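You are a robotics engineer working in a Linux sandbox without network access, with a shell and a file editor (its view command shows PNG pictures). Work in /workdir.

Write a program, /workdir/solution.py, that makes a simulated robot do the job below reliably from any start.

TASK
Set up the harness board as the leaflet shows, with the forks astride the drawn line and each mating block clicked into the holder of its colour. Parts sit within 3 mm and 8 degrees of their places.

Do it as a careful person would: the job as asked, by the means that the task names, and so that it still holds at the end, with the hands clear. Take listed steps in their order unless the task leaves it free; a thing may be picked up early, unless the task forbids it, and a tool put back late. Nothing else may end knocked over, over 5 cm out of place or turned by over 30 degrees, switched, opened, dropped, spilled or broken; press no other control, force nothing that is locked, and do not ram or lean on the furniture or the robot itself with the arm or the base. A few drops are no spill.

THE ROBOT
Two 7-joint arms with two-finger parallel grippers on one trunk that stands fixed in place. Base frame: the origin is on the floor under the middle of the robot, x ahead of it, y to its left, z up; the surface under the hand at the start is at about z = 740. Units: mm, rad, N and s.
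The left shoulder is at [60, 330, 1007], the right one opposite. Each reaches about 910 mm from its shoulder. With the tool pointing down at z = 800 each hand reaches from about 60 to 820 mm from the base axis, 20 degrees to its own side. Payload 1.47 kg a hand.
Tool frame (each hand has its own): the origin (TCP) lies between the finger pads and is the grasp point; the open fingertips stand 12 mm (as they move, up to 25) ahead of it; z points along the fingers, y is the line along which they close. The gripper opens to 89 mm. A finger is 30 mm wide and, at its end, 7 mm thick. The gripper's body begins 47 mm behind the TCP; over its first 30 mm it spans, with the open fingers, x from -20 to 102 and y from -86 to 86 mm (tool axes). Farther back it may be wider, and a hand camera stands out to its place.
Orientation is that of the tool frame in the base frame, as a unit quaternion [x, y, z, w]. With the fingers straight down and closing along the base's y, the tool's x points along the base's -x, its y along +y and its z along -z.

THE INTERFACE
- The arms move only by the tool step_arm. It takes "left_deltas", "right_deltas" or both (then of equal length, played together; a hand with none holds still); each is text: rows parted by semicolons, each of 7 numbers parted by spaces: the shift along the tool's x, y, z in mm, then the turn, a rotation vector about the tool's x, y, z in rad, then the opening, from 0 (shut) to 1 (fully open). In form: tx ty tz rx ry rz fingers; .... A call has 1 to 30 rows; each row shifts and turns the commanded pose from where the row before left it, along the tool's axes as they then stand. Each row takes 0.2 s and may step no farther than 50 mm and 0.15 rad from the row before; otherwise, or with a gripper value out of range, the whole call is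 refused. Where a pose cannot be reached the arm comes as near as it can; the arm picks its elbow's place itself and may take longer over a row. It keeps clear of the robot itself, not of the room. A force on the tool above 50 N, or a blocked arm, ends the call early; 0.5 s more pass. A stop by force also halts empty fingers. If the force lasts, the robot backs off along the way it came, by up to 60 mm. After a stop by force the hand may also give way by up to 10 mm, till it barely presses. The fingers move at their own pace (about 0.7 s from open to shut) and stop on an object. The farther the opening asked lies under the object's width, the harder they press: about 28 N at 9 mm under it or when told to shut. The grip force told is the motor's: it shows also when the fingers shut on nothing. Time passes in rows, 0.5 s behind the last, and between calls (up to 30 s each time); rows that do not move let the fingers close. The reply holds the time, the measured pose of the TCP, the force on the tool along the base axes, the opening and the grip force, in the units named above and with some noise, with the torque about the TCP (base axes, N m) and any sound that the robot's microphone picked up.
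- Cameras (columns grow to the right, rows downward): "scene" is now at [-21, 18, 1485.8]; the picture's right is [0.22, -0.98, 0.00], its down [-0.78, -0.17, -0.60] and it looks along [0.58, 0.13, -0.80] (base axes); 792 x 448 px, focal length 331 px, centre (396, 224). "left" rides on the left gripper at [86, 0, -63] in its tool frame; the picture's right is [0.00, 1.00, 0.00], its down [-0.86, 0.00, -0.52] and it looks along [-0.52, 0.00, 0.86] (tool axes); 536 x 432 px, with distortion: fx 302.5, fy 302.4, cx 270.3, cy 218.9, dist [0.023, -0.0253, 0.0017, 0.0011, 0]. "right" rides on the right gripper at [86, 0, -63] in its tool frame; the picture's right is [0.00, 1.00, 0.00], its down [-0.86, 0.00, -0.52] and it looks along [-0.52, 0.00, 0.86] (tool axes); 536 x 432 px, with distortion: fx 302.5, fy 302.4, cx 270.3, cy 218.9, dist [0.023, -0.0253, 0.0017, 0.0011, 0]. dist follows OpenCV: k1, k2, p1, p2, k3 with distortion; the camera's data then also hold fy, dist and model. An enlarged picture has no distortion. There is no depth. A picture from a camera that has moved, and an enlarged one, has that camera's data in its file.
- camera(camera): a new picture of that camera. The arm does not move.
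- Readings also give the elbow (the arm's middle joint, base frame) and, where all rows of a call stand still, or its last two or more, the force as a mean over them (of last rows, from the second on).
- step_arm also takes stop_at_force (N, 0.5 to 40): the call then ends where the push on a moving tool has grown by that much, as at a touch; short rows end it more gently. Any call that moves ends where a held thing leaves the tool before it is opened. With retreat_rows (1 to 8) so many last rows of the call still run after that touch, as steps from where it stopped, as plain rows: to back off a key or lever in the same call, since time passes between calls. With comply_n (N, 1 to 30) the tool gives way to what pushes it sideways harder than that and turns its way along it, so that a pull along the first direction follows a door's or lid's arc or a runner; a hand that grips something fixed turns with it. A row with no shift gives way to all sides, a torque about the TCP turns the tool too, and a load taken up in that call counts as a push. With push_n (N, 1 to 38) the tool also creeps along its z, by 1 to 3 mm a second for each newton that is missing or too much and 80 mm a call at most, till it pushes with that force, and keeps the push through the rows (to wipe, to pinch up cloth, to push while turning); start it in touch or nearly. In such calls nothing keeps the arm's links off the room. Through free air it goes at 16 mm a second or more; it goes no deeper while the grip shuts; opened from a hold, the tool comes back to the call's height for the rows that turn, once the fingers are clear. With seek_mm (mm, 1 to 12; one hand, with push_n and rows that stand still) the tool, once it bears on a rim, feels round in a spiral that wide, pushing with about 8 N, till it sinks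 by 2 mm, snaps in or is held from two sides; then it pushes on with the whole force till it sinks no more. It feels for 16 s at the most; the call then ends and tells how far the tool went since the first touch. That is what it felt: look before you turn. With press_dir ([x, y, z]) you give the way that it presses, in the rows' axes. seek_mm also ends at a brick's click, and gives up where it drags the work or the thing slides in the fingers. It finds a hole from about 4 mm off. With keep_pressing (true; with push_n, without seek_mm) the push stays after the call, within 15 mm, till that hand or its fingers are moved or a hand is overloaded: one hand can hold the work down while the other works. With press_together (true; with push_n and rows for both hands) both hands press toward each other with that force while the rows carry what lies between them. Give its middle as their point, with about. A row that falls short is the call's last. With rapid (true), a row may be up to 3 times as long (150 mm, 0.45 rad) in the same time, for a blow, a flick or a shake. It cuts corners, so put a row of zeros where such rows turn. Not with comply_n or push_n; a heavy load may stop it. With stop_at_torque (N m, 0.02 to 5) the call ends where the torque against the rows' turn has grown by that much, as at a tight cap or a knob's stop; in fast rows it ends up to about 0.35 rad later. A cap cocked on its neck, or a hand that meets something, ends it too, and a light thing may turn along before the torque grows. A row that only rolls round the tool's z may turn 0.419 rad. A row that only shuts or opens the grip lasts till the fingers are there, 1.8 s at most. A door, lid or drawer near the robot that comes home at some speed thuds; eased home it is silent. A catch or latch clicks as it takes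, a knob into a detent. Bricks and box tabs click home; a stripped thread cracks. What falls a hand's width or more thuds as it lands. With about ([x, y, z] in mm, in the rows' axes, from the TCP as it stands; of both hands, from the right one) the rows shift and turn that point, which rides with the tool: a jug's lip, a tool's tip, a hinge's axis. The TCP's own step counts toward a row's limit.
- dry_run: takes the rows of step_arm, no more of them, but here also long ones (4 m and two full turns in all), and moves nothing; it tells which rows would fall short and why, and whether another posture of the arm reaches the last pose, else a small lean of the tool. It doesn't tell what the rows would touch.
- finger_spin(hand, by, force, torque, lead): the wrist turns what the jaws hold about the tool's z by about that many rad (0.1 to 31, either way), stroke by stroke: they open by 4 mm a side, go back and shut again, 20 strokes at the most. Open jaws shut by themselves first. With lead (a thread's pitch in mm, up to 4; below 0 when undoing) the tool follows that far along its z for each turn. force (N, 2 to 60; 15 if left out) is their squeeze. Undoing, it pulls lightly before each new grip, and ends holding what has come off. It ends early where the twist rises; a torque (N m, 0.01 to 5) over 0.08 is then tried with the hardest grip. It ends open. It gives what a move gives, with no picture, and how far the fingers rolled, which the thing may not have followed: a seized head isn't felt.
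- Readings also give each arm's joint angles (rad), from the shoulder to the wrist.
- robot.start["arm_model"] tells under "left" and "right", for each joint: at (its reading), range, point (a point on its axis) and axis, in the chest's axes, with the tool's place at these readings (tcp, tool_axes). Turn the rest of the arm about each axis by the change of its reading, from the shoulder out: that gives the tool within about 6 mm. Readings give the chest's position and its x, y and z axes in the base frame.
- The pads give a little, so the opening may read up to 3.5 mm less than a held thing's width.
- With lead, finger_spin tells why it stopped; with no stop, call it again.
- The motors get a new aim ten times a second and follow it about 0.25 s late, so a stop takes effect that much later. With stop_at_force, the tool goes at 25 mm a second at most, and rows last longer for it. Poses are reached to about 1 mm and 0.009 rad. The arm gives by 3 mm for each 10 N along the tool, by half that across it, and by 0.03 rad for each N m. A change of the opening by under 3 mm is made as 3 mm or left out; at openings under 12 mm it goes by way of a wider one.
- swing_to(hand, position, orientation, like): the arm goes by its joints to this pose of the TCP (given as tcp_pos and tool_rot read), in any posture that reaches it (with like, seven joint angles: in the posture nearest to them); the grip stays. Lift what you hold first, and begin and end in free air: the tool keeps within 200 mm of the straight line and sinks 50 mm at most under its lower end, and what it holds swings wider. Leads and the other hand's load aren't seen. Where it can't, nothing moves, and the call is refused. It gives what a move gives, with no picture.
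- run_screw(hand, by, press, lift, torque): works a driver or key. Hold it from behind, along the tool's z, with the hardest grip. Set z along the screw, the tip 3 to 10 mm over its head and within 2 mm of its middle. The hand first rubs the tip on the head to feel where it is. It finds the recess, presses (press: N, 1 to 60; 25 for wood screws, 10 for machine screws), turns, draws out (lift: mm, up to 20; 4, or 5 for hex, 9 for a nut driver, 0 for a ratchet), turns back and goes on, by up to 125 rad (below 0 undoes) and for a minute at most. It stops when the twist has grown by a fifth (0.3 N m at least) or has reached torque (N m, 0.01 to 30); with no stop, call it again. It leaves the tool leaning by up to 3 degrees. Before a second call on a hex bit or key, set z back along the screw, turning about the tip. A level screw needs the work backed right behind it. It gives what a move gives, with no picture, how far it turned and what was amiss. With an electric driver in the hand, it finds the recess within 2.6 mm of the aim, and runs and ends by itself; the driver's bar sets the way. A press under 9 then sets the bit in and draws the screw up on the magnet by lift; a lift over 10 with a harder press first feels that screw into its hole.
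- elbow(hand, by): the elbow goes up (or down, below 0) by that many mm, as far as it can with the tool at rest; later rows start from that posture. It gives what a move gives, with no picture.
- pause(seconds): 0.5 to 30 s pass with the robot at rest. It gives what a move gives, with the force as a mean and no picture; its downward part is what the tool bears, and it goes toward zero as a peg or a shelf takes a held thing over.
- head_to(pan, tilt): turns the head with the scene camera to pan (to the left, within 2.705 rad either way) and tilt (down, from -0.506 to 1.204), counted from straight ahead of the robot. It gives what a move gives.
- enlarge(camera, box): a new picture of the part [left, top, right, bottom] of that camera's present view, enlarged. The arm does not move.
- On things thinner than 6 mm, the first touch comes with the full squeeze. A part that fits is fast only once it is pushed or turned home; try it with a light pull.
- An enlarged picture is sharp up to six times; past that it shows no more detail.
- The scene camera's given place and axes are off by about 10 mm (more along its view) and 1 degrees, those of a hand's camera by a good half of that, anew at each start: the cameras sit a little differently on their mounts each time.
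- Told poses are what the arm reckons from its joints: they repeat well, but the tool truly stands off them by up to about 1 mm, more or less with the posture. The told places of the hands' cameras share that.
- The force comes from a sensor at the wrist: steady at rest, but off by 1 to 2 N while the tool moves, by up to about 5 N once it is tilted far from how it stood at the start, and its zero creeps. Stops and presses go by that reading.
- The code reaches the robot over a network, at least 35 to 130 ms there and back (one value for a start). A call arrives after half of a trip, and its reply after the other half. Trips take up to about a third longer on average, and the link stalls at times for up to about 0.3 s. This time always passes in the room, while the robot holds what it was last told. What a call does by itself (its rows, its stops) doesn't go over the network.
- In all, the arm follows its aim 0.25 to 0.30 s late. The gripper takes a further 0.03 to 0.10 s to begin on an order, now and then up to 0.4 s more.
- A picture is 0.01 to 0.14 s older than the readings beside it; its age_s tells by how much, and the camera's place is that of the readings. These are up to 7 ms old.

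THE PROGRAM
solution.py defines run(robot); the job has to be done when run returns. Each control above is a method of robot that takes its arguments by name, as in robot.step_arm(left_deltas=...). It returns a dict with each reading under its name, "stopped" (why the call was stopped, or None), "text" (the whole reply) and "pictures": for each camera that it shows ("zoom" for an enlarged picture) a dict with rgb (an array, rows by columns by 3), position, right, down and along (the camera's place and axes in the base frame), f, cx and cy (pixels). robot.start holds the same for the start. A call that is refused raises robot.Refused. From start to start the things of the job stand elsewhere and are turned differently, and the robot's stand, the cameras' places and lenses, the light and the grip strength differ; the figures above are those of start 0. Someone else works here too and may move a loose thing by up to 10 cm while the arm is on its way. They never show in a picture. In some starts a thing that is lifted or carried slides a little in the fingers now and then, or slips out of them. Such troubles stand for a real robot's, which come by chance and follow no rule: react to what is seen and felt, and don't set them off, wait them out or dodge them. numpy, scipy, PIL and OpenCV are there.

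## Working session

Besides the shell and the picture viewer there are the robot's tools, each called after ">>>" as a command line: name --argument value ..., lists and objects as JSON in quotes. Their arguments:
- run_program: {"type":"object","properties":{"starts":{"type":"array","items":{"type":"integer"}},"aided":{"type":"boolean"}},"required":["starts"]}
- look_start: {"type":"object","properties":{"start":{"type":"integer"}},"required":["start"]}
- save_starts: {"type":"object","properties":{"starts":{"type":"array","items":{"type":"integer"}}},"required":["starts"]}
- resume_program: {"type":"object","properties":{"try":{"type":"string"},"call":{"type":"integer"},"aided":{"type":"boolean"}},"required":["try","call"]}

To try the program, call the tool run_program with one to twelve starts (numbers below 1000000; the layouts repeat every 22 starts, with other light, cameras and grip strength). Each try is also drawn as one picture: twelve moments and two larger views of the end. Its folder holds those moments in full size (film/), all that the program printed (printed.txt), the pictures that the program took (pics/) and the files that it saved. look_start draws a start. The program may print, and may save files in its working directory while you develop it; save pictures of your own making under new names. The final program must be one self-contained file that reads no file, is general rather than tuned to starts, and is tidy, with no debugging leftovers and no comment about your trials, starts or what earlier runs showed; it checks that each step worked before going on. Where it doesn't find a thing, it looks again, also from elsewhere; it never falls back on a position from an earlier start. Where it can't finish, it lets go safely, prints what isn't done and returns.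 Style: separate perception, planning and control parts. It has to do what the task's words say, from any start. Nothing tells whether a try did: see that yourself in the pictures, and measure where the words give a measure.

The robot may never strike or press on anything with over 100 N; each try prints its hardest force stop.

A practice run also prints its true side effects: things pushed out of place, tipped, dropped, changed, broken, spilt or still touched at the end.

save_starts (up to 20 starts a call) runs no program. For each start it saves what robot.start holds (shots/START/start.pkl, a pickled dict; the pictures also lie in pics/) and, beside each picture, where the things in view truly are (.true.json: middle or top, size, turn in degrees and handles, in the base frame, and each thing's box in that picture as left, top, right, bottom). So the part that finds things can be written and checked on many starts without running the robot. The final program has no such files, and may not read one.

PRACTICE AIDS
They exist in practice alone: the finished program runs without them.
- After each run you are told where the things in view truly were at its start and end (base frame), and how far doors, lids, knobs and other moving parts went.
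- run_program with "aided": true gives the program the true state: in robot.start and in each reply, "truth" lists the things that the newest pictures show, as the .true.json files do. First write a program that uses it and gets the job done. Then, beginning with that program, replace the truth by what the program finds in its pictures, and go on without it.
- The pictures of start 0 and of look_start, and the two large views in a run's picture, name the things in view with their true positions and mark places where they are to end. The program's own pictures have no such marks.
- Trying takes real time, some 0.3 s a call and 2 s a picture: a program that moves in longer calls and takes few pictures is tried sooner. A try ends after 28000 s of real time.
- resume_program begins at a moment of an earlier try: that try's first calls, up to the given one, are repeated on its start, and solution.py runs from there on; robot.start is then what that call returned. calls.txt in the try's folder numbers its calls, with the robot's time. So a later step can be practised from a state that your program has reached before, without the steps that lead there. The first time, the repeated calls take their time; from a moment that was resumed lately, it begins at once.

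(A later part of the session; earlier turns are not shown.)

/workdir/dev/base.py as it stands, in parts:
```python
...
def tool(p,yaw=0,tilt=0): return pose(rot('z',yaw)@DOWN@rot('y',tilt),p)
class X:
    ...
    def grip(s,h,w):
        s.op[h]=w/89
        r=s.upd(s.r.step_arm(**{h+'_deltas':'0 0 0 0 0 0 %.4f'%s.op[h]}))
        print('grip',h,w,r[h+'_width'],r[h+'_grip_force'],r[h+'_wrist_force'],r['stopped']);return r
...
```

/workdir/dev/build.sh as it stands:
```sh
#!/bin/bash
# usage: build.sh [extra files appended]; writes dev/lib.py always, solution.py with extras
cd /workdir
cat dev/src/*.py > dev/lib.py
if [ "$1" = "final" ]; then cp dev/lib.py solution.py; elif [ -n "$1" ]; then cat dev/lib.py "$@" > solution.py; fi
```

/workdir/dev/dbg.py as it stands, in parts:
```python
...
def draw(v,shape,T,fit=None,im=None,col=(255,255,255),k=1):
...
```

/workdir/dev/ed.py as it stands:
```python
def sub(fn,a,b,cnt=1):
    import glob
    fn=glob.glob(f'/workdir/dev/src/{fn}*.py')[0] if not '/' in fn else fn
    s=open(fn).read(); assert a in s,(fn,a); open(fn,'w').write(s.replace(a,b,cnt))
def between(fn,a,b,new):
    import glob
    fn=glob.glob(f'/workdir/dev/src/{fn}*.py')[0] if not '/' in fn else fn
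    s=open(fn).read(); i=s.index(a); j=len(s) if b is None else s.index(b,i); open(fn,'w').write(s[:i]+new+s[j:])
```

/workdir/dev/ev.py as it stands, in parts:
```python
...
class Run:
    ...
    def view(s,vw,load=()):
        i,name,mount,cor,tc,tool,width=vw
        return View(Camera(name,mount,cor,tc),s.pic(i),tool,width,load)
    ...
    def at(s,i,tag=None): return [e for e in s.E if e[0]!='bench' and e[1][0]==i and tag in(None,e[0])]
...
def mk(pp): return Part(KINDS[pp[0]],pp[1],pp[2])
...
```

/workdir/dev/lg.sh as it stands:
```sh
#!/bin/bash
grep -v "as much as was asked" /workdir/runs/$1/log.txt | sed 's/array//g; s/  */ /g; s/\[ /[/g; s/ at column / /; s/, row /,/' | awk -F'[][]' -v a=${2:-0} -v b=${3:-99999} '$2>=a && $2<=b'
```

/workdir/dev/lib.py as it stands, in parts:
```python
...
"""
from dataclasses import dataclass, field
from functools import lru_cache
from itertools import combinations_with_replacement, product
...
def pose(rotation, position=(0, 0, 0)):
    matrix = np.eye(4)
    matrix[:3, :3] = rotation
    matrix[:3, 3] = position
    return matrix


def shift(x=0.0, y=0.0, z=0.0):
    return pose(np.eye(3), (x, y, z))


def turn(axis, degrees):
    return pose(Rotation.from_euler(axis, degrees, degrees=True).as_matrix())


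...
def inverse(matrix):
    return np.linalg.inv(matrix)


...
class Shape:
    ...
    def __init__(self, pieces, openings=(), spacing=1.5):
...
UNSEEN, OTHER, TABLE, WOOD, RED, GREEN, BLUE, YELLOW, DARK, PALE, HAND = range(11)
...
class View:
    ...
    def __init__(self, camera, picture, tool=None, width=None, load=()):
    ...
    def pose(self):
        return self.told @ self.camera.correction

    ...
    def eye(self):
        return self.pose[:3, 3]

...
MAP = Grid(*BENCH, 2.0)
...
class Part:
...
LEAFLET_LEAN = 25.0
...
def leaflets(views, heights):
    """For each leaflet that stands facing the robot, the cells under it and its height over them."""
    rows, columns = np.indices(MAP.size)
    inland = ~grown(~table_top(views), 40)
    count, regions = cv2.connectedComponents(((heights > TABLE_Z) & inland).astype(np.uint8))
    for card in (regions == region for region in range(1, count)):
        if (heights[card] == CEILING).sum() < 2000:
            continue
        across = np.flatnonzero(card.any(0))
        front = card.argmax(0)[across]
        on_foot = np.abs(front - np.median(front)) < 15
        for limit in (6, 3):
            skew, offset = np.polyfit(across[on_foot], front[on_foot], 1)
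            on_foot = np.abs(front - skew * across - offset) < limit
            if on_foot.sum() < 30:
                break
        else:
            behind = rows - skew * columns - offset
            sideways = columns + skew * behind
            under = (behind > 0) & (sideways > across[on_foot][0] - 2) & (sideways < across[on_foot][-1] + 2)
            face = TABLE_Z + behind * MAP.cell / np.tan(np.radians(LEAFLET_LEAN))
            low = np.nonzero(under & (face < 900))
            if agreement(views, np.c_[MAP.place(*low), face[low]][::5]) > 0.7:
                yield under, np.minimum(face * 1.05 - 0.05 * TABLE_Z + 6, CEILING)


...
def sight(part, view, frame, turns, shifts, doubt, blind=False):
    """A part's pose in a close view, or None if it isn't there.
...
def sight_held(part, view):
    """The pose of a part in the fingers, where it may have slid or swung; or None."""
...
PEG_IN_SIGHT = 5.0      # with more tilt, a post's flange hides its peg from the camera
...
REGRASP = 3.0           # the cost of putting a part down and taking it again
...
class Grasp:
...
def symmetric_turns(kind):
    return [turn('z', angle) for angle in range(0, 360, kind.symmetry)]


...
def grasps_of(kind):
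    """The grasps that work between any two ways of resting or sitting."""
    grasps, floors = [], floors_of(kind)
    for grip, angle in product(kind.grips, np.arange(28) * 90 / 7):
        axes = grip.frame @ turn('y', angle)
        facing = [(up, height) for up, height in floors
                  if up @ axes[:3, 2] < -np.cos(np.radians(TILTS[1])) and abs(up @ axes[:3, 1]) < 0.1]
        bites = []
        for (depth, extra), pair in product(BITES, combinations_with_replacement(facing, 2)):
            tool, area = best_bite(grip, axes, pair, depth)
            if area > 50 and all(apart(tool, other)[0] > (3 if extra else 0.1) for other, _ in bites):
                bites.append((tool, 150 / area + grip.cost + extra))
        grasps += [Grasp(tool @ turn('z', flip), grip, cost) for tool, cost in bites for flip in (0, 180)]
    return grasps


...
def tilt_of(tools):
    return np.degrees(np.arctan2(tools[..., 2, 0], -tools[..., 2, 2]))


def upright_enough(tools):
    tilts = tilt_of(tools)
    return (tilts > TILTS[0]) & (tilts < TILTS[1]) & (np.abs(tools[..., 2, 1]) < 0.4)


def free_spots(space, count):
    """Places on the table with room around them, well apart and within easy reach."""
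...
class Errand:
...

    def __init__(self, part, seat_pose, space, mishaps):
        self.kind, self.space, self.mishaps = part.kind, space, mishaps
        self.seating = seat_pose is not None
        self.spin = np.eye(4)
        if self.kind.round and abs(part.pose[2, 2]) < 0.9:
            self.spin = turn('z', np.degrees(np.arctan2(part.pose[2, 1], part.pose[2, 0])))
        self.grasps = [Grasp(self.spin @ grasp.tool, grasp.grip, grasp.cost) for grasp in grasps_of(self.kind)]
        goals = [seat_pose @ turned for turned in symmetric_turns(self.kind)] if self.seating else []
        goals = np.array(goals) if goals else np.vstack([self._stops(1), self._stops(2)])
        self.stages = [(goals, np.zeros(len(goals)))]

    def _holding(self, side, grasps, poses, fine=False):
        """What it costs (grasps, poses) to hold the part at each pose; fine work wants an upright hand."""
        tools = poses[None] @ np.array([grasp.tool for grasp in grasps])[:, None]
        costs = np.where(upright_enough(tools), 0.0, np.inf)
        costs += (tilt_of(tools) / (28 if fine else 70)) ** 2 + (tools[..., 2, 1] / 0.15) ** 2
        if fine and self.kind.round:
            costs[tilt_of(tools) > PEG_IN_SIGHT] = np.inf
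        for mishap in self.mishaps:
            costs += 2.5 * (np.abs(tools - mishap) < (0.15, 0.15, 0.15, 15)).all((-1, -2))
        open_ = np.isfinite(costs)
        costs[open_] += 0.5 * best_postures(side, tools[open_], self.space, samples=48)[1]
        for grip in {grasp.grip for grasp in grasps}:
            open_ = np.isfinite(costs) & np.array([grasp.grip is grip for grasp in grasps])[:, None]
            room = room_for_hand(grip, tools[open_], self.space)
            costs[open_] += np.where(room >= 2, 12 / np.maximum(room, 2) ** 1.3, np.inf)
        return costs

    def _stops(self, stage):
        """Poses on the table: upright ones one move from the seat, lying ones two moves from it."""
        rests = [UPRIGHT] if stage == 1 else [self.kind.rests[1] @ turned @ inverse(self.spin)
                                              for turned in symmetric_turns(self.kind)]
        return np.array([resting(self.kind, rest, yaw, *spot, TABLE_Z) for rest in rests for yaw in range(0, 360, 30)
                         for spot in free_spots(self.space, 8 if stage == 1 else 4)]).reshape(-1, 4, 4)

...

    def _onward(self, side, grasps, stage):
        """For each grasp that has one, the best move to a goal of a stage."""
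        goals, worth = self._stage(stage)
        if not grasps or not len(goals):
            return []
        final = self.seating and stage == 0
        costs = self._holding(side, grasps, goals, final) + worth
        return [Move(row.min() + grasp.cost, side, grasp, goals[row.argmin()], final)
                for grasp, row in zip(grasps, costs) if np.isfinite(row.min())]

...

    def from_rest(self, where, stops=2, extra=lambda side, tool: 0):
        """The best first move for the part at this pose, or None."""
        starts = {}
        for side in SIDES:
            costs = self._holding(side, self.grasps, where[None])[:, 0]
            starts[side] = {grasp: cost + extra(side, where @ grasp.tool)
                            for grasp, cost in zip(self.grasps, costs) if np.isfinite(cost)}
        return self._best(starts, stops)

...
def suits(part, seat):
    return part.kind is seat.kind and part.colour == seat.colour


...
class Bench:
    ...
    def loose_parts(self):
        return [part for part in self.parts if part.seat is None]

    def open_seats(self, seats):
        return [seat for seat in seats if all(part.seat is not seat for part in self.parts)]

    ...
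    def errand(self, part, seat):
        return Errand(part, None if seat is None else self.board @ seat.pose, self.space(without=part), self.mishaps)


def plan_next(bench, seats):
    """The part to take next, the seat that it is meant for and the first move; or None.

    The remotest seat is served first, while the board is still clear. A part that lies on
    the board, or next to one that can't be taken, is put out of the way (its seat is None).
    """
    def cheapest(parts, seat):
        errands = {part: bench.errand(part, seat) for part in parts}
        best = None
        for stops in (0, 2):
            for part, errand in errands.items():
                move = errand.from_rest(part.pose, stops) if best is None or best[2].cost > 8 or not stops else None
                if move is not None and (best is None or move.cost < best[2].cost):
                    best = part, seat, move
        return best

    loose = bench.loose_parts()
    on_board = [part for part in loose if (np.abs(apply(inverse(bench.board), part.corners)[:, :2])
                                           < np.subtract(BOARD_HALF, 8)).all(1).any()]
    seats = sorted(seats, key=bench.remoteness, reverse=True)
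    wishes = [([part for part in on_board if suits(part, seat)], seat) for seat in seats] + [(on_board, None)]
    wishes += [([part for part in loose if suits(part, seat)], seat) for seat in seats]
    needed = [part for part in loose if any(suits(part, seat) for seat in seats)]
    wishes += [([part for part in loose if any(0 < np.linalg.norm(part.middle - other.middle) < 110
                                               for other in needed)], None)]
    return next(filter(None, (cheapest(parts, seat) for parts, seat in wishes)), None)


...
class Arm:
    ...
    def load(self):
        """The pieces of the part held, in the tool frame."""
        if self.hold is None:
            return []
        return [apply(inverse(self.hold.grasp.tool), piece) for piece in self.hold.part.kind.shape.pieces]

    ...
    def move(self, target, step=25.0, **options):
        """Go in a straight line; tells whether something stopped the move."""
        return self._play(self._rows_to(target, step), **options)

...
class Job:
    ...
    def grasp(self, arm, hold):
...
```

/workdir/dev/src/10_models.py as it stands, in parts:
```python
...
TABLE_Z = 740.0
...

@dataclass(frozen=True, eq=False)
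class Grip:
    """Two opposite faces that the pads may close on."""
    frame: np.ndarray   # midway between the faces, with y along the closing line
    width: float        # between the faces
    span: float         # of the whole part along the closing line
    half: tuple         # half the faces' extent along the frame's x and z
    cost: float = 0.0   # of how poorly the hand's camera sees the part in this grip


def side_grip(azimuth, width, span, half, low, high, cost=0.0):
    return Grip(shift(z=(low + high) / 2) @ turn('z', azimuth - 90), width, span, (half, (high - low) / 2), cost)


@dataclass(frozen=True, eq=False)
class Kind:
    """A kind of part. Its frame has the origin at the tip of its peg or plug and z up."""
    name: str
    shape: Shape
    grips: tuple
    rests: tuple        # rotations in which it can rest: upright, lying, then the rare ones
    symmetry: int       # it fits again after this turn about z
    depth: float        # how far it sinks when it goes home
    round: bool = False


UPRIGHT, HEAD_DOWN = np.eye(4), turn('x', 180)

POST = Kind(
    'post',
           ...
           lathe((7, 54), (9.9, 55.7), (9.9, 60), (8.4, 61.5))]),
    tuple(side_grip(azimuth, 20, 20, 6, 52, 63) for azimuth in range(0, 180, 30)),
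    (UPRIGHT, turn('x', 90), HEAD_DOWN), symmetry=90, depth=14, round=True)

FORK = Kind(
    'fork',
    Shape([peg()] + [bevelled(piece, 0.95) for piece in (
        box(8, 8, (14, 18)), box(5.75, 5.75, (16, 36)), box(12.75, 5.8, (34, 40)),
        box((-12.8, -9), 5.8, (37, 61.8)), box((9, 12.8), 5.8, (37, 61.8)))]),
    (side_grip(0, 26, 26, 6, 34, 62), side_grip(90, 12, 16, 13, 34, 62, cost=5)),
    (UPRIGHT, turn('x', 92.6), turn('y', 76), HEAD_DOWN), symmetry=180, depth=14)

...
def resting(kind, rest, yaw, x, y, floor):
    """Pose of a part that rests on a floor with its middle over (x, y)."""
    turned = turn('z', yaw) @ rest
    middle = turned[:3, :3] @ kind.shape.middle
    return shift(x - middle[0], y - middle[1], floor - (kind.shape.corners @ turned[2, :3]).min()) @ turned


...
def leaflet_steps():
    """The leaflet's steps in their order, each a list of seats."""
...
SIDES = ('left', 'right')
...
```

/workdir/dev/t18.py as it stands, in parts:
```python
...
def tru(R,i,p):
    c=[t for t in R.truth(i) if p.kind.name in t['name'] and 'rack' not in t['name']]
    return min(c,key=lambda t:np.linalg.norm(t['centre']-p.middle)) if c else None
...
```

View /workdir/dev/a.png

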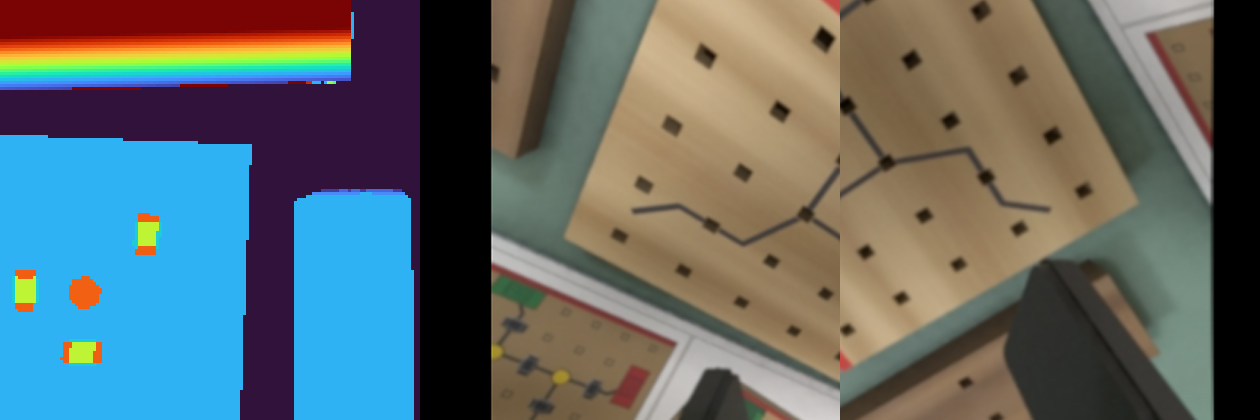

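```bash
cd /workdir/dev && python - <<'E'
from ed import *
sub('26',"""            under = (behind > 0) & (sideways > across[on_foot][0] - 2) & (sideways < across[on_foot][-1] + 2)
            face = TABLE_Z + behind * MAP.cell / np.tan(np.radians(LEAFLET_LEAN))
            low = np.nonzero(under & (face < 900))
""","""            under = (behind > -3) & (sideways > across[on_foot][0] - 2) & (sideways < across[on_foot][-1] + 2)
            face = TABLE_Z + np.maximum(behind, 0) * MAP.cell / np.tan(np.radians(LEAFLET_LEAN))
            low = np.nonzero(under & (behind > 0) & (face < 900))
""")
between('10','@dataclass(frozen=True, eq=False)\nclass Grip','UPRIGHT, HEAD_DOWN','''@dataclass(frozen=True, eq=False)
class Grip:
    """Two opposite faces that the pads may close on."""
    frame: np.ndarray   # midway between the faces, with y along the closing line
    width: float        # between the faces
    span: float         # of the part along the closing line, where the fingers pass it
    half: tuple         # half the faces' extent along the frame's x and z
    edge_on: bool = False   # the hand's camera sees little of the part in this grip
    at_foot: bool = False   # good only for shifting a part that lies


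def side_grip(azimuth, width, span, half, low, high, **traits):
    return Grip(shift(z=(low + high) / 2) @ turn('z', azimuth - 90), width, span, (half, (high - low) / 2), **traits)


@dataclass(frozen=True, eq=False)
class Kind:
    """A kind of part. Its frame has the origin at the tip of its peg or plug and z up."""
    name: str
    shape: Shape
    grips: tuple
    rests: tuple        # rotations in which it can rest: upright, lying, then the rare ones
    symmetry: int       # it fits again after this turn about z
    depth: float        # how far it sinks when it goes home
    round: bool = False
    top_heavy: bool = False


''')
sub('10',"""    tuple(side_grip(azimuth, 20, 20, 6, 52, 63) for azimuth in range(0, 180, 30)),
    (UPRIGHT, turn('x', 90), HEAD_DOWN), symmetry=90, depth=14, round=True)""",
"""    (*(side_grip(azimuth, 20, 20, 6, 52, 63) for azimuth in range(0, 180, 30)),
     side_grip(0, 19, 19, 6, 8, 20, at_foot=True)),
    (UPRIGHT, turn('x', 90), HEAD_DOWN), symmetry=90, depth=14, round=True, top_heavy=True)""")
sub('10',"""side_grip(90, 12, 16, 13, 34, 62, cost=5)),
    (UPRIGHT, turn('x', 92.6), turn('y', 76), HEAD_DOWN), symmetry=180, depth=14)""",
"""side_grip(90, 12, 16, 13, 34, 62, edge_on=True),
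     *(side_grip(azimuth, 16, 16, 6, 6, 18, at_foot=True) for azimuth in (0, 90))),
    (UPRIGHT, turn('x', 92.6), turn('y', 76), HEAD_DOWN), symmetry=180, depth=14, top_heavy=True)""")
sub('44',"""        facing = [(up, height)""","""        if grip.at_foot and abs(axes[2, 2]) > 0.3:
            continue
        facing = [(up, height)""")
sub('44',"150 / area + grip.cost + extra","150 / area + extra + 3 * grip.at_foot")
sub('44',"""        if fine and self.kind.round:
            costs[tilt_of(tools) > PEG_IN_SIGHT] = np.inf
""","""        if fine:
            costs += [[4 * grasp.grip.edge_on] for grasp in grasps]
            costs[(tilt_of(tools) > PEG_IN_SIGHT) & self.kind.round] = np.inf
""")
between('44',"    def __init__(self, part, seat_pose","    def _holding",'''    def __init__(self, part, seat_pose, space, mishaps):
        self.kind, self.space, self.mishaps = part.kind, space, mishaps
        self.seating = seat_pose is not None
        self.spin = np.eye(4)
        if self.kind.round and abs(part.pose[2, 2]) < 0.9:
            self.spin = turn('z', np.degrees(np.arctan2(part.pose[2, 1], part.pose[2, 0])))
        self.grasps = [Grasp(self.spin @ grasp.tool, grasp.grip, grasp.cost) for grasp in grasps_of(self.kind)]
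        if self.seating:
            self.stages = [(seat_pose @ symmetric_turns(self.kind), 0.0)]
        else:
            self.stages = [self._stops]

''')
between('44',"    def _stops(self","    def _onward",'''    @cached_property
    def _stops(self):
        """Poses on the table, upright or lying, and the risk that the part topples at each."""
        lying = [self.kind.rests[1] @ turned @ inverse(self.spin) for turned in symmetric_turns(self.kind)]
        if self.kind is FORK:
            lying += [self.kind.rests[2] @ turned for turned in symmetric_turns(self.kind)]
        spots = free_spots(self.space, 8)
        places = [(UPRIGHT, spot) for spot in spots] + list(product(lying, spots[:4]))
        stops = np.array([resting(self.kind, rest, yaw, *spot, TABLE_Z) for rest, spot in places
                          for yaw in range(0, 360, 30)]).reshape(-1, 4, 4)
        return stops, 3.0 * self.kind.top_heavy * (stops[:, 2, 2] > 0.9)

    def _stage(self, stage):
        """The goals that lie so many moves from the seat, and what it costs to go on from each."""
        if stage == len(self.stages):
            stops, risks = self._stops
            worth = np.full(len(stops), np.inf)
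            for side in SIDES:
                moves = sorted(self._onward(side, self.grasps, stage - 1), key=lambda move: move.cost)
                for rest in np.unique(stops[:, 2, :3].round(2), axis=0):
                    alike = np.abs(stops[:, 2, :3] - rest).max(1) < 0.01
                    usable = [move for move in moves if upright_enough(stops[alike][0] @ move.grasp.tool)][:16]
                    if usable:
                        costs = self._holding(side, [move.grasp for move in usable], stops[alike])
                        worth[alike] = np.minimum(worth[alike], (costs.T + [move.cost for move in usable]).min(1))
            open_ = np.isfinite(worth)
            self.stages.append((stops[open_], (worth + risks)[open_] + REGRASP))
        return self.stages[stage]

''')
sub('44',"    return [turn('z', angle) for angle in range(0, 360, kind.symmetry)]","    return np.array([turn('z', angle) for angle in range(0, 360, kind.symmetry)])")
sub('44',"""    def from_rest(self""",'''    def ease(self, where):
        """The least cost of getting hold of the part at this pose."""
        return min(self._holding(side, self.grasps, where[None]).min() for side in SIDES)

    def from_rest(self''')
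sub('00',"import lru_cache","import cached_property, lru_cache")
sub('48',"""

def plan_next(""",'''
    def hemmed_in(self):
        """The loose parts that will be hard to get at once the posts and the forks stand."""
        standing = [Part(seat.kind, seat.colour, self.board @ seat.pose)
                    for seat in self.open_seats(sum(leaflet_steps()[:2], []))]
        later = replace(self, parts=self.parts + standing)
        return [part for part in self.loose_parts()
                if any(np.linalg.norm(part.middle - other.middle) < 150 for other in standing)
                and later.errand(part, None).ease(part.pose) > max(3.5, self.errand(part, None).ease(part.pose) + 1)]


def plan_next(''')
sub('48',"""    The remotest seat is served first, while the board is still clear. A part that lies on
    the board, or next to one that can't be taken, is put out of the way (its seat is None).
""","""    The remotest seat is served first, while the board is still clear. A part that lies on the board,
    would be hemmed in or is next to one that can't be taken is put out of the way (its seat is None).
""")
sub('48',"""    seats = sorted(seats, key=bench.remoteness, reverse=True)
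    wishes = [([part for part in on_board if suits(part, seat)], seat) for seat in seats] + [(on_board, None)]
""","""    urgent = on_board or bench.hemmed_in()
    seats = sorted(seats, key=bench.remoteness, reverse=True)
    wishes = [([part for part in urgent if suits(part, seat)], seat) for seat in seats] + [(urgent, None)]
""")
sub('00',"dataclass, field","dataclass, field, replace")
E
./build.sh; cat t12.py | head -30
```

```text
from t10 import *
def hm(h,parts=()):
    x=np.interp(h,[740,741,750,761,800,900,1100],[0,40,60,100,150,200,255]).astype('uint8');im=cv2.applyColorMap(x,cv2.COLORMAP_TURBO)
    for p in parts: cv2.polylines(im,[cv2.convexHull(np.rint(MAP.pixels(p.corners)).astype('int32'))],True,(255,255,255))
    return im[::-1,::-1].copy()
if __name__=='__main__':
    ims=[]
    for n in range(22,44):
        cams,views,board=calibrated(n);V=views['left']+views['right'];P=loadparts(n);S=views['scene']
        t=time.time();h,racks=map_heights(V,board,P,rough_heights([S[0]]+S[2:]));print(n,round(time.time()-t,1),racks.sum(),end='; ');ims.append(hm(h,P))
        pickle.dump((h,racks),open(f'/workdir/dev/cal/h{n}.pkl','wb'))
    mont(ims[:20],'/workdir/dev/a.png',4,0.55)
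```

```bash
cd /workdir/dev && sed -i 's/side_grip(0, 19, 19, 6, 8, 20, at_foot=True)/side_grip(90, 19, 19, 6, 8, 20, at_foot=True)/' src/10_models.py && ./build.sh; export OMP_NUM_THREADS=1 OPENBLAS_NUM_THREADS=1; python t12.py >/dev/null; time python t13.py
```

```text
22 32s 17: pL-26>-26(4) hR26~26(5) bR-26~64(6) bR64>-26(7) bR64>-26(5)
23 38s 18: fR3~3(8) fL67>-26(4) bR51~-39(6) bR64>-26(4) bR51~-39(7)
24 16s 16: bR64>-26(5) bL64>-26(4) bR51~-39(6)
25 21s 19: hR-26~-26(8) hR64>-26(4) hR64~-26(6) bL-26~64(6) bR-39~51(6) bR-13~-13(8) bL64>-26(4)
26 18s 18: pL-26>-26(3) bR51~-39(6) bR-26~64(6) bR51~-39(6)
27 14s 16: hR-26~-26(5) bR64>-26(4) bL-13~-13(9) bR64>-26(4)
28 14s 18: pL-26>-26(3) fL-26>-26(2) fL-13>-13(7) hR26>26(3) bR51~-39(7) bL26~26(10) bL64>-26(4) bR26~26(8) bL64>-26(4)
29 19s 18: bR-26~64(6) bR51~-39(7) bL51~-39(7)
30 33s 20: pL0~0(8) pR64>-26(4) fR39>39(5) fL-1~-1(15) fR63>-13(6) bR51~-39(6) bR-13~-13(9) bL64>-26(4) bR-26~64(6)
31 14s 17: bR64>-26(5) bL26~26(9) bL64>-26(4) bR-26~64(6)
32 13s 17: hR39>39(6) bR51~-39(6) bR64>-26(4) bR-26~64(6)
33 19s 18: fL-39>-39(6) bL51~-39(6) bR0~0(8) bR64>-26(4) bR51~-39(6)
34 18s 17: fL13>13(6) bR-26~64(6) bR0~0(8) bR64>-26(4) bL64>-26(5)
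35 21s 19: fL10~10(9) fL67>-26(4) bR0~0(10) bR51~-39(6) bL64>-26(6) bR-26~64(6)
36 20s 16: bR64>-26(6) bR64>-26(4) bR51~-39(6)
37 18s 18: bL13~13(8) bR64>-26(4) bR-26~64(6) bR26~26(9) bL64>-26(4)
38 11s 17: hR-26>-26(3) bR51~-39(6) bR51~-39(6) bL64>-26(5)
39 25s 18: pL-26>-26(3) pL-26>-26(3) pL13~13(14) pR64>-26(4) fL-26>-26(2) fL26>26(7) hR26>26(3) hR0~0(4) bR64>-26(6) bR64>-26(4) bR51~-39(6)
40 13s 18: pL-26>-26(3) pL-13~-13(12) pR64>-26(4) fL3~3(8) fL67>-26(4) hR26>26(5) bR64>-26(6) bR64>-26(4) bR51~-39(6)
41 10s 17: bR-26~64(6) bR-26~64(6) bR64>-26(4)
42 11s 17: bL51~-39(6) bR51~-39(6) bL64>-26(5)
43 20s 17: bR64>-26(4) bR-26~64(6) bL13~13(9) bL64>-26(4)
real	3m36.800s
user	6m54.113s
sys	0m1.308s
```

```bash
cd /workdir/dev && ./lg.sh 017_start5 | grep -v "rest post" | tail -32 | cut -c1-170; ./lg.sh 017_start4 | grep -B3 -A3 "SETBACK" | cut -c1-170; python - <<'E'
from ev import *
R=Run('017_start5')
for i in range(len(R.L)-8,len(R.L)):
    n,kw,r=R.L[i];print(i,n,str(kw)[:100],isinstance(r,dict) and (r.get('left_tcp_pos'),r.get('left_width'),r.get('stopped')))
E
```

```text
[60] SURVEY [578.5 116.6 760. -0. -0. -91.3] 15 parts, 15 loose
[60] PLAN post [645.4 425.5 770.8] post 2,0 left w 20 tilt 0>0 final cost 1.0
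[70] grip 19.6
[72] held post (([645.6, 425.6, 862.6]), ([-0.9, -0.2, -0.1, -0.4, 0.4, 23.2]))
[78] held post (([656.1, 157.1, 797.8]), ([-4. , -4.3, 1.3, -1.6, 5.1, 15.4]))
[78] seat post 2,0 [0.6 -0.2 0.4 -0. -0. 0. ]
[80] feel 5 left 16.7 xy [0. 0.6] F [-0.5 -0.2 0.4]
[82] held post (([658.7, 154.7, 798. ]), ([-2.2, -0.2, 0.3, 0.7, 2.6, 26.8]))
[82] seat post 2,0 [-0.1 -0.2 0.2 -0. 0.1 -0. ]
[84] feel 5 left 16.9 xy [0.4 0.7] F [-0.2 -0.4 0.4]
[86] held post (([656.2, 154.2, 799.3]), ([-0.2, -3.6, 1.2, -2.8, 1. , 14.3]))
[86] seat post 2,0 [0.1 -0.6 0.3 0. 0.1 -0. ]
[88] feel 5 left 18.0 xy [0.7 0.4] F [-0.4 -0.6 0.4]
[90] held post (([657.5, 154.2, 797.8]), ([-0.9, -2.7, 0.3, -2. , 1.9, 35. ]))
[90] seat post 2,0 [0.2 -0.5 -0.1 0. 0.1 0. ]
[92] feel 5 left 5.7 xy [0.4 -0.5] F [-0.4 0.3 -0.1]
[92] SETBACK the post 2,0 does not go in
[97] feel 3 left 14.6 xy [-0.5 0.4] F [-0.5 -0.3 0.1]
[158] SURVEY [578.3 116.5 760. -0. -0. -91.3] 15 parts, 15 loose
[158] PLAN post [373.1 -195. 770.8] post 2,0 left w 20 tilt -0>-0 final cost 0.9
[169] grip 19.6
[171] held post (([375.2, -199.7, 866.2]), ([5.6, -7.6, 3.9, -5.3, -5.6, -13.1]))
[176] held post (([659.8, 152.8, 795.2]), ([1. , -0.3, -2. , -3. , -0.1, 1.1]))
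[176] seat post 2,0 [-0.4 -0.4 0.4 -0. 0. 0. ]
[178] feel 5 left 3.3 xy [-0.2 0.1] F [-0.6 0.4 -0.1]
[180] PLAN post [422.8 188.2 770.8] post 0,0 left w 20 tilt 0>0 final cost 0.9
[190] grip 19.6
[191] reply stopped in row 7 (left hand): the held thing left the tool; the commanded pose is now the measured one []
[191] SETBACK the left hand was stopped as it rose
[192] SETBACK the left arm has no free way
[192] SETBACK the left arm has no free way
[368] feel 5 left 4.0 xy [-0.1 -0.3] F [0.6 0.2 0.6]
[369] feel 30 left 19.9 xy [0.5 -0.1] F [0.6 0.7 1.9]
[371] PLAN block [703.8 -314.2 748.8] green block 4.5,4 right w 28 tilt 64>-26 final cost 7.1
[378] SETBACK something on the bench has moved
[431] SURVEY [487.1 66.5 760. 0. 0. -1.3] 15 parts, 2 loose
[431] PLAN block [605.8 -332.3 748.8] green block 4.5,4 right w 28 tilt -26>64 [540. -330. 740.] cost 5.9
[436] rest block (([605.4, -331.6, 749.2]), ([0. , 0.4, 0.8, -0.2, -0.9, 0. ]))
185 enlarge {'camera': 'left', 'box': [142, 138, 353, 308]} (None, None, None)
186 step_arm {'left_deltas': '0.00000 0.00000 0.00000 0.00000 0.00000 0.00000 0.38202'} ([423.4, 188.5, 857.1], 33.6, None)
187 step_arm {'left_deltas': '0.73265 -0.30614 0.31271 -0.00082 0.00576 -0.00074 0.38202', 'stop_at_force': 6} ([423.2, 187.8, 856.0], 33.6, None)
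188 step_arm {'left_deltas': '-0.02589 -0.05195 4.89257 -0.00016 -0.00034 -0.00009 0.38202;-0.02422 -0.05273 4.89 ([423.8, 187.3, 816.6], 33.6, None)
189 step_arm {'left_deltas': '-0.22465 0.11272 2.86924 -0.00064 -0.00136 -0.00037 0.38202;-0.22079 0.11080 2.8696 ([423.9, 188.2, 811.3], 33.6, None)
190 step_arm {'left_deltas': '0.00000 0.00000 0.00000 0.00000 0.00000 0.00000 0.08989'} ([423.9, 187.3, 811.5], 19.6, None)
191 step_arm {'left_deltas': '-0.03672 0.00203 -13.00095 0.00000 -0.00000 -0.00000 0.08989;-0.03672 0.00203 -13.0 ([424.4, 188.0, 902.4], 6.8, 'stopped in row 7 (left hand): the held thing left the tool; the commanded pose is now the measured one')
192 step_arm {'left_deltas': '0.00000 0.00000 0.00000 0.00000 0.00000 0.00000 0.30337'} ([424.4, 188.0, 902.4], 26.8, None)
```

```bash
cd /workdir/dev && export OMP_NUM_THREADS=1 OPENBLAS_NUM_THREADS=1; python t18.py 017_start0 017_start4 017_start5 017_start6 2>&1 | cut -c1-150; ./lg.sh 017_start6 | grep -A9 "w 12" | cut -c1-150 | head -40
```

```text
post rest 15 mean [-0.38 -0.29  0.46] sd [0.8  0.85 0.4 ] tilt 0.2 sup 0.88 min 0.79 t 0.1
     017_start6 126 tilt -25 w 34 [ 0.69 -2.48  0.98] 0.2 0.81 0.74
post held 31 mean [-0.45 -0.32 -0.6 ] sd [0.91 1.13 0.59] tilt 0.6 sup 0.86 min 0.72 t 2.1
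     017_start6 75 tilt -13 w 20 [ 0.24 -2.54  0.19] -0.6 0.88 0.77
     017_start6 133 tilt -26 w 20 [ 1.79 -2.07 -0.28] 0.8 0.80 0.72
     017_start6 137 tilt -27 w 20 [ 0.65 -3.29 -0.09] -1.7 0.86 0.75
fork rest 11 mean [-0.69 -0.25  0.03] sd [0.79 0.5  0.46] tilt 0.2 sup 0.94 min 0.89 t 0.1
fork held 28 mean [-0.29 -0.47 -0.99] sd [1.28 0.86 1.62] tilt 0.8 sup 0.94 min 0.86 t 0.3
     017_start0 257 tilt 11 w 12 [-2.7  -1.22 -5.27] -0.5 0.86 0.78
     017_start4 183 tilt 0 w 12 [-0.67 -1.65 -2.89] 1.0 0.91 0.75
     017_start6 158 tilt 11 w 12 [-2.   -1.89 -3.43] -0.0 0.89 0.78
     017_start6 162 tilt 17 w 12 [ 1.91 -2.03 -0.84] 1.1 0.92 0.83
     017_start6 166 tilt 18 w 12 [ 2.04 -2.18  0.25] -2.5 0.91 0.77
     017_start6 170 tilt 18 w 12 [ 2.91 -1.14  4.07] -3.0 0.93 0.77
holder rest 7 mean [-0.44 -0.14  0.07] sd [0.81 0.77 0.42] tilt 0.3 sup 0.99 min 0.97 t 0.1
holder held 16 mean [-0.41  0.23 -0.47] sd [0.59 0.52 0.5 ] tilt 0.4 sup 0.96 min 0.88 t 0.3
block rest 11 mean [-0.2  -0.01  0.11] sd [0.61 0.67 0.5 ] tilt 0.3 sup 0.95 min 0.89 t 0.1
block held 22 mean [-0.15  0.09 -0.37] sd [0.71 0.47 0.74] tilt 0.4 sup 0.94 min 0.86 t 0.3
[141] PLAN fork [429.8 226.9 771. ] fork 5,1 left w 12 tilt 13>13 final cost 0.9
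[146] rest fork (([428. , 226. , 769.7]), ([-1.6, 0.6, -1.3, -0.1, -0.6, 3.1]))
[151] grip 11.9
[153] held fork (([428.5, 227.3, 861.6]), ([-0.2, -0.5, -1.5, -0.3, 1.9, 0.1]))
[158] held fork (([726.6, 8.8, 797. ]), ([3. , 0.7, -0.1, 0.4, -6.4, -0.1]))
[158] seat fork 5,1 [0.7 -0.6 0.2 -0.1 -0. 0.1]
[160] feel 5 left 14.4 xy [0.6 -0.6] F [0.4 -0.2 0.6]
[162] held fork (([727. , 9.2, 799.6]), ([-0.4, 0. , 0.9, 0. , -0.4, -0. ]))
[162] seat fork 5,1 [0.8 -0.9 -0.1 -0.1 0.1 0.1]
[164] feel 5 left 15.6 xy [0.4 0.2] F [-0.2 -0.2 0.8]
```

```bash
cd /workdir/dev && export OMP_NUM_THREADS=1 OPENBLAS_NUM_THREADS=1; cat > t23.py <<'E'
from t18 import *
O=pickle.load(open('t18.pkl','rb'));ims=[]
for x in O:
    if x[3]=='fork' and x[2]=='held' and x[5]==12:
        print(x[0],x[1],x[4],x[6],round(x[7],1),round(x[8],2),round(x[9],2))
        if (x[0][-1],x[1]) in (('0',257),('0',263),('6',158),('6',170)):
            R=Run(x[0]);v=R.view(R.at(x[1])[0][1]);im=draw(v,FORK.shape,x[11],im=bgr(v,0.5));ims.append(im[:,110:430])
cv2.imwrite('a.png',np.hstack(ims))
E
python t23.py
```

```text
017_start0 257 11 [-2.7  -1.22 -5.27] -0.5 0.86 0.78
017_start0 263 12 [-0.86  0.61 -0.96] 1.3 0.91 0.74
017_start4 179 0 [-0.54 -1.35 -2.72] 0.5 0.93 0.77
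017_start4 183 0 [-0.67 -1.65 -2.89] 1.0 0.91 0.75
017_start4 244 -12 [ 1.2   0.79 -2.4 ] -0.6 0.9 0.81
017_start4 249 -14 [-0.82 -1.19 -2.17] 0.5 0.94 0.88
017_start6 153 12 [ 0.34  0.01 -2.87] 1.9 0.98 0.8
017_start6 158 11 [-2.   -1.89 -3.43] -0.0 0.89 0.78
017_start6 162 17 [ 1.91 -2.03 -0.84] 1.1 0.92 0.83
017_start6 166 18 [ 2.04 -2.18  0.25] -2.5 0.91 0.77
017_start6 170 18 [ 2.91 -1.14  4.07] -3.0 0.93 0.77
```

View /workdir/dev/a.png

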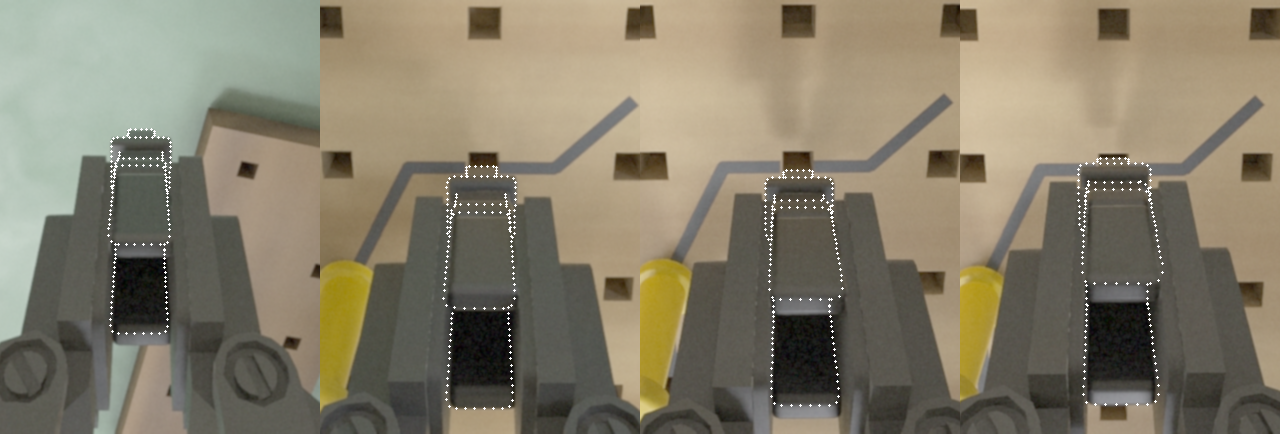

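```bash
cd /workdir/dev && export OMP_NUM_THREADS=1 OPENBLAS_NUM_THREADS=1; cat > t24.py <<'E'
from t18 import *
import lib
sh=FORK.shape
C=[]
for d in ('017_start0','017_start4','017_start6'):
    R=Run(d);last=None
    for e in R.E:
        if e[0]=='held' and e[2][0]==1: C.append((d,R,e,R.view(e[1])))
def test(tag):
    out={12:[],26:[]};prev=None
    for d,R,e,v in C:
        p=mk(e[2]);t=tru(R,e[1][0],p)
        if prev is not None and prev[0]==d and 0<e[1][0]-prev[1]<8: p.pose=v.tool@prev[2]
        T=sight_held(p,v);T=sight.fit.pose;prev=(d,e[1][0],inverse(v.tool)@T)
        q=Part(FORK,DARK,T);err=v.tool[:3,:3].T@(q.middle-t['centre'])
        out[round(v.width)].append(np.r_[err,np.degrees(np.arccos(np.clip(T[2,2],-1,1)))-t['tilt'],sight.fit.support])
    for w,o in out.items():
        o=np.array(o);print(tag,w,'mean',o.mean(0),'sd',o.std(0))
        if w==12: print(o[:,[0,2,3]].T.round(1))
if __name__=='__main__':
    test('base')
    dots=(sh.face_a*sh.face_b).sum(1);old=sh.sharp.copy()
    sh.sharp=dots<np.cos(np.radians(40));test('40')
    sh.sharp=old|((dots<np.cos(np.radians(40)))&(sh.points[:,2]>60));test('tops')
    sh.sharp=old|((dots<np.cos(np.radians(40)))&(np.abs(sh.tangents[:,2])<0.1));test('level')
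E
python t24.py
```

```text
base 12 mean [-0.43  0.64  1.87 -0.03  0.91] sd [2.12 1.05 1.88 1.46 0.03]
[[-3.9 -0.6 -1.3 -1.7 -0.8 -0.7 -0.8 -2.6  1.6  2.   4. ]
 [ 4.6  0.9  2.7  2.9  2.6  2.4  2.8  3.   1.4  0.4 -3. ]
 [-0.5  1.3  0.5  1.  -0.6  0.5  1.9 -0.   1.1 -2.5 -3. ]]
base 26 mean [-0.1   0.16  0.5   0.32  0.95] sd [0.76 0.82 0.52 0.54 0.02]
40 12 mean [ 1.35  0.62 -0.51  0.46  0.78] sd [2.19 1.02 2.13 2.01 0.04]
[[ 0.3  5.4 -0.2 -0.1  0.8 -0.9 -0.9  0.6  1.2  5.1  3.8]
 [ 1.3 -3.8  0.  -0.3  0.6  2.6  2.8 -1.6 -1.5 -3.1 -2.5]
 [ 2.1  2.9  1.1  3.2  0.1  0.   2.  -1.2  0.6 -2.8 -3. ]]
40 26 mean [-0.09  0.2   0.51  0.55  0.78] sd [0.93 0.85 0.71 0.66 0.06]
tops 12 mean [-0.06  0.74  1.17  0.34  0.86] sd [2.77 1.1  2.54 1.56 0.06]
[[-2.9 -4.7 -0.1  1.7  0.5 -0.1 -0.8 -3.7  1.4  4.7  3.4]
 [ 3.7  5.2  0.4 -2.4  0.9  1.   2.8  4.2  1.6 -2.3 -2.2]
 [ 0.6  3.7  0.2  0.3 -0.2 -0.1  2.  -0.5  1.2 -0.7 -2.8]]
tops 26 mean [-0.13  0.14  0.53  0.34  0.93] sd [0.82 0.81 0.71 0.63 0.04]
level 12 mean [-1.11  0.65  1.78  0.61  0.82] sd [2.97 1.03 2.02 2.   0.04]
[[ 0.2  2.9  0.5  1.9  0.8  0.  -0.9 -3.6 -3.3 -2.6 -8.2]
 [ 1.3  1.4 -0.  -2.5  0.6  1.3  2.8  2.9  3.1  2.9  5.8]
 [ 2.1  2.5  0.1  0.1  0.  -0.9  2.  -0.7  2.4  3.1 -4.1]]
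level 26 mean [-0.25  0.16  0.7   0.36  0.86] sd [0.76 0.81 0.73 0.6  0.04]
```

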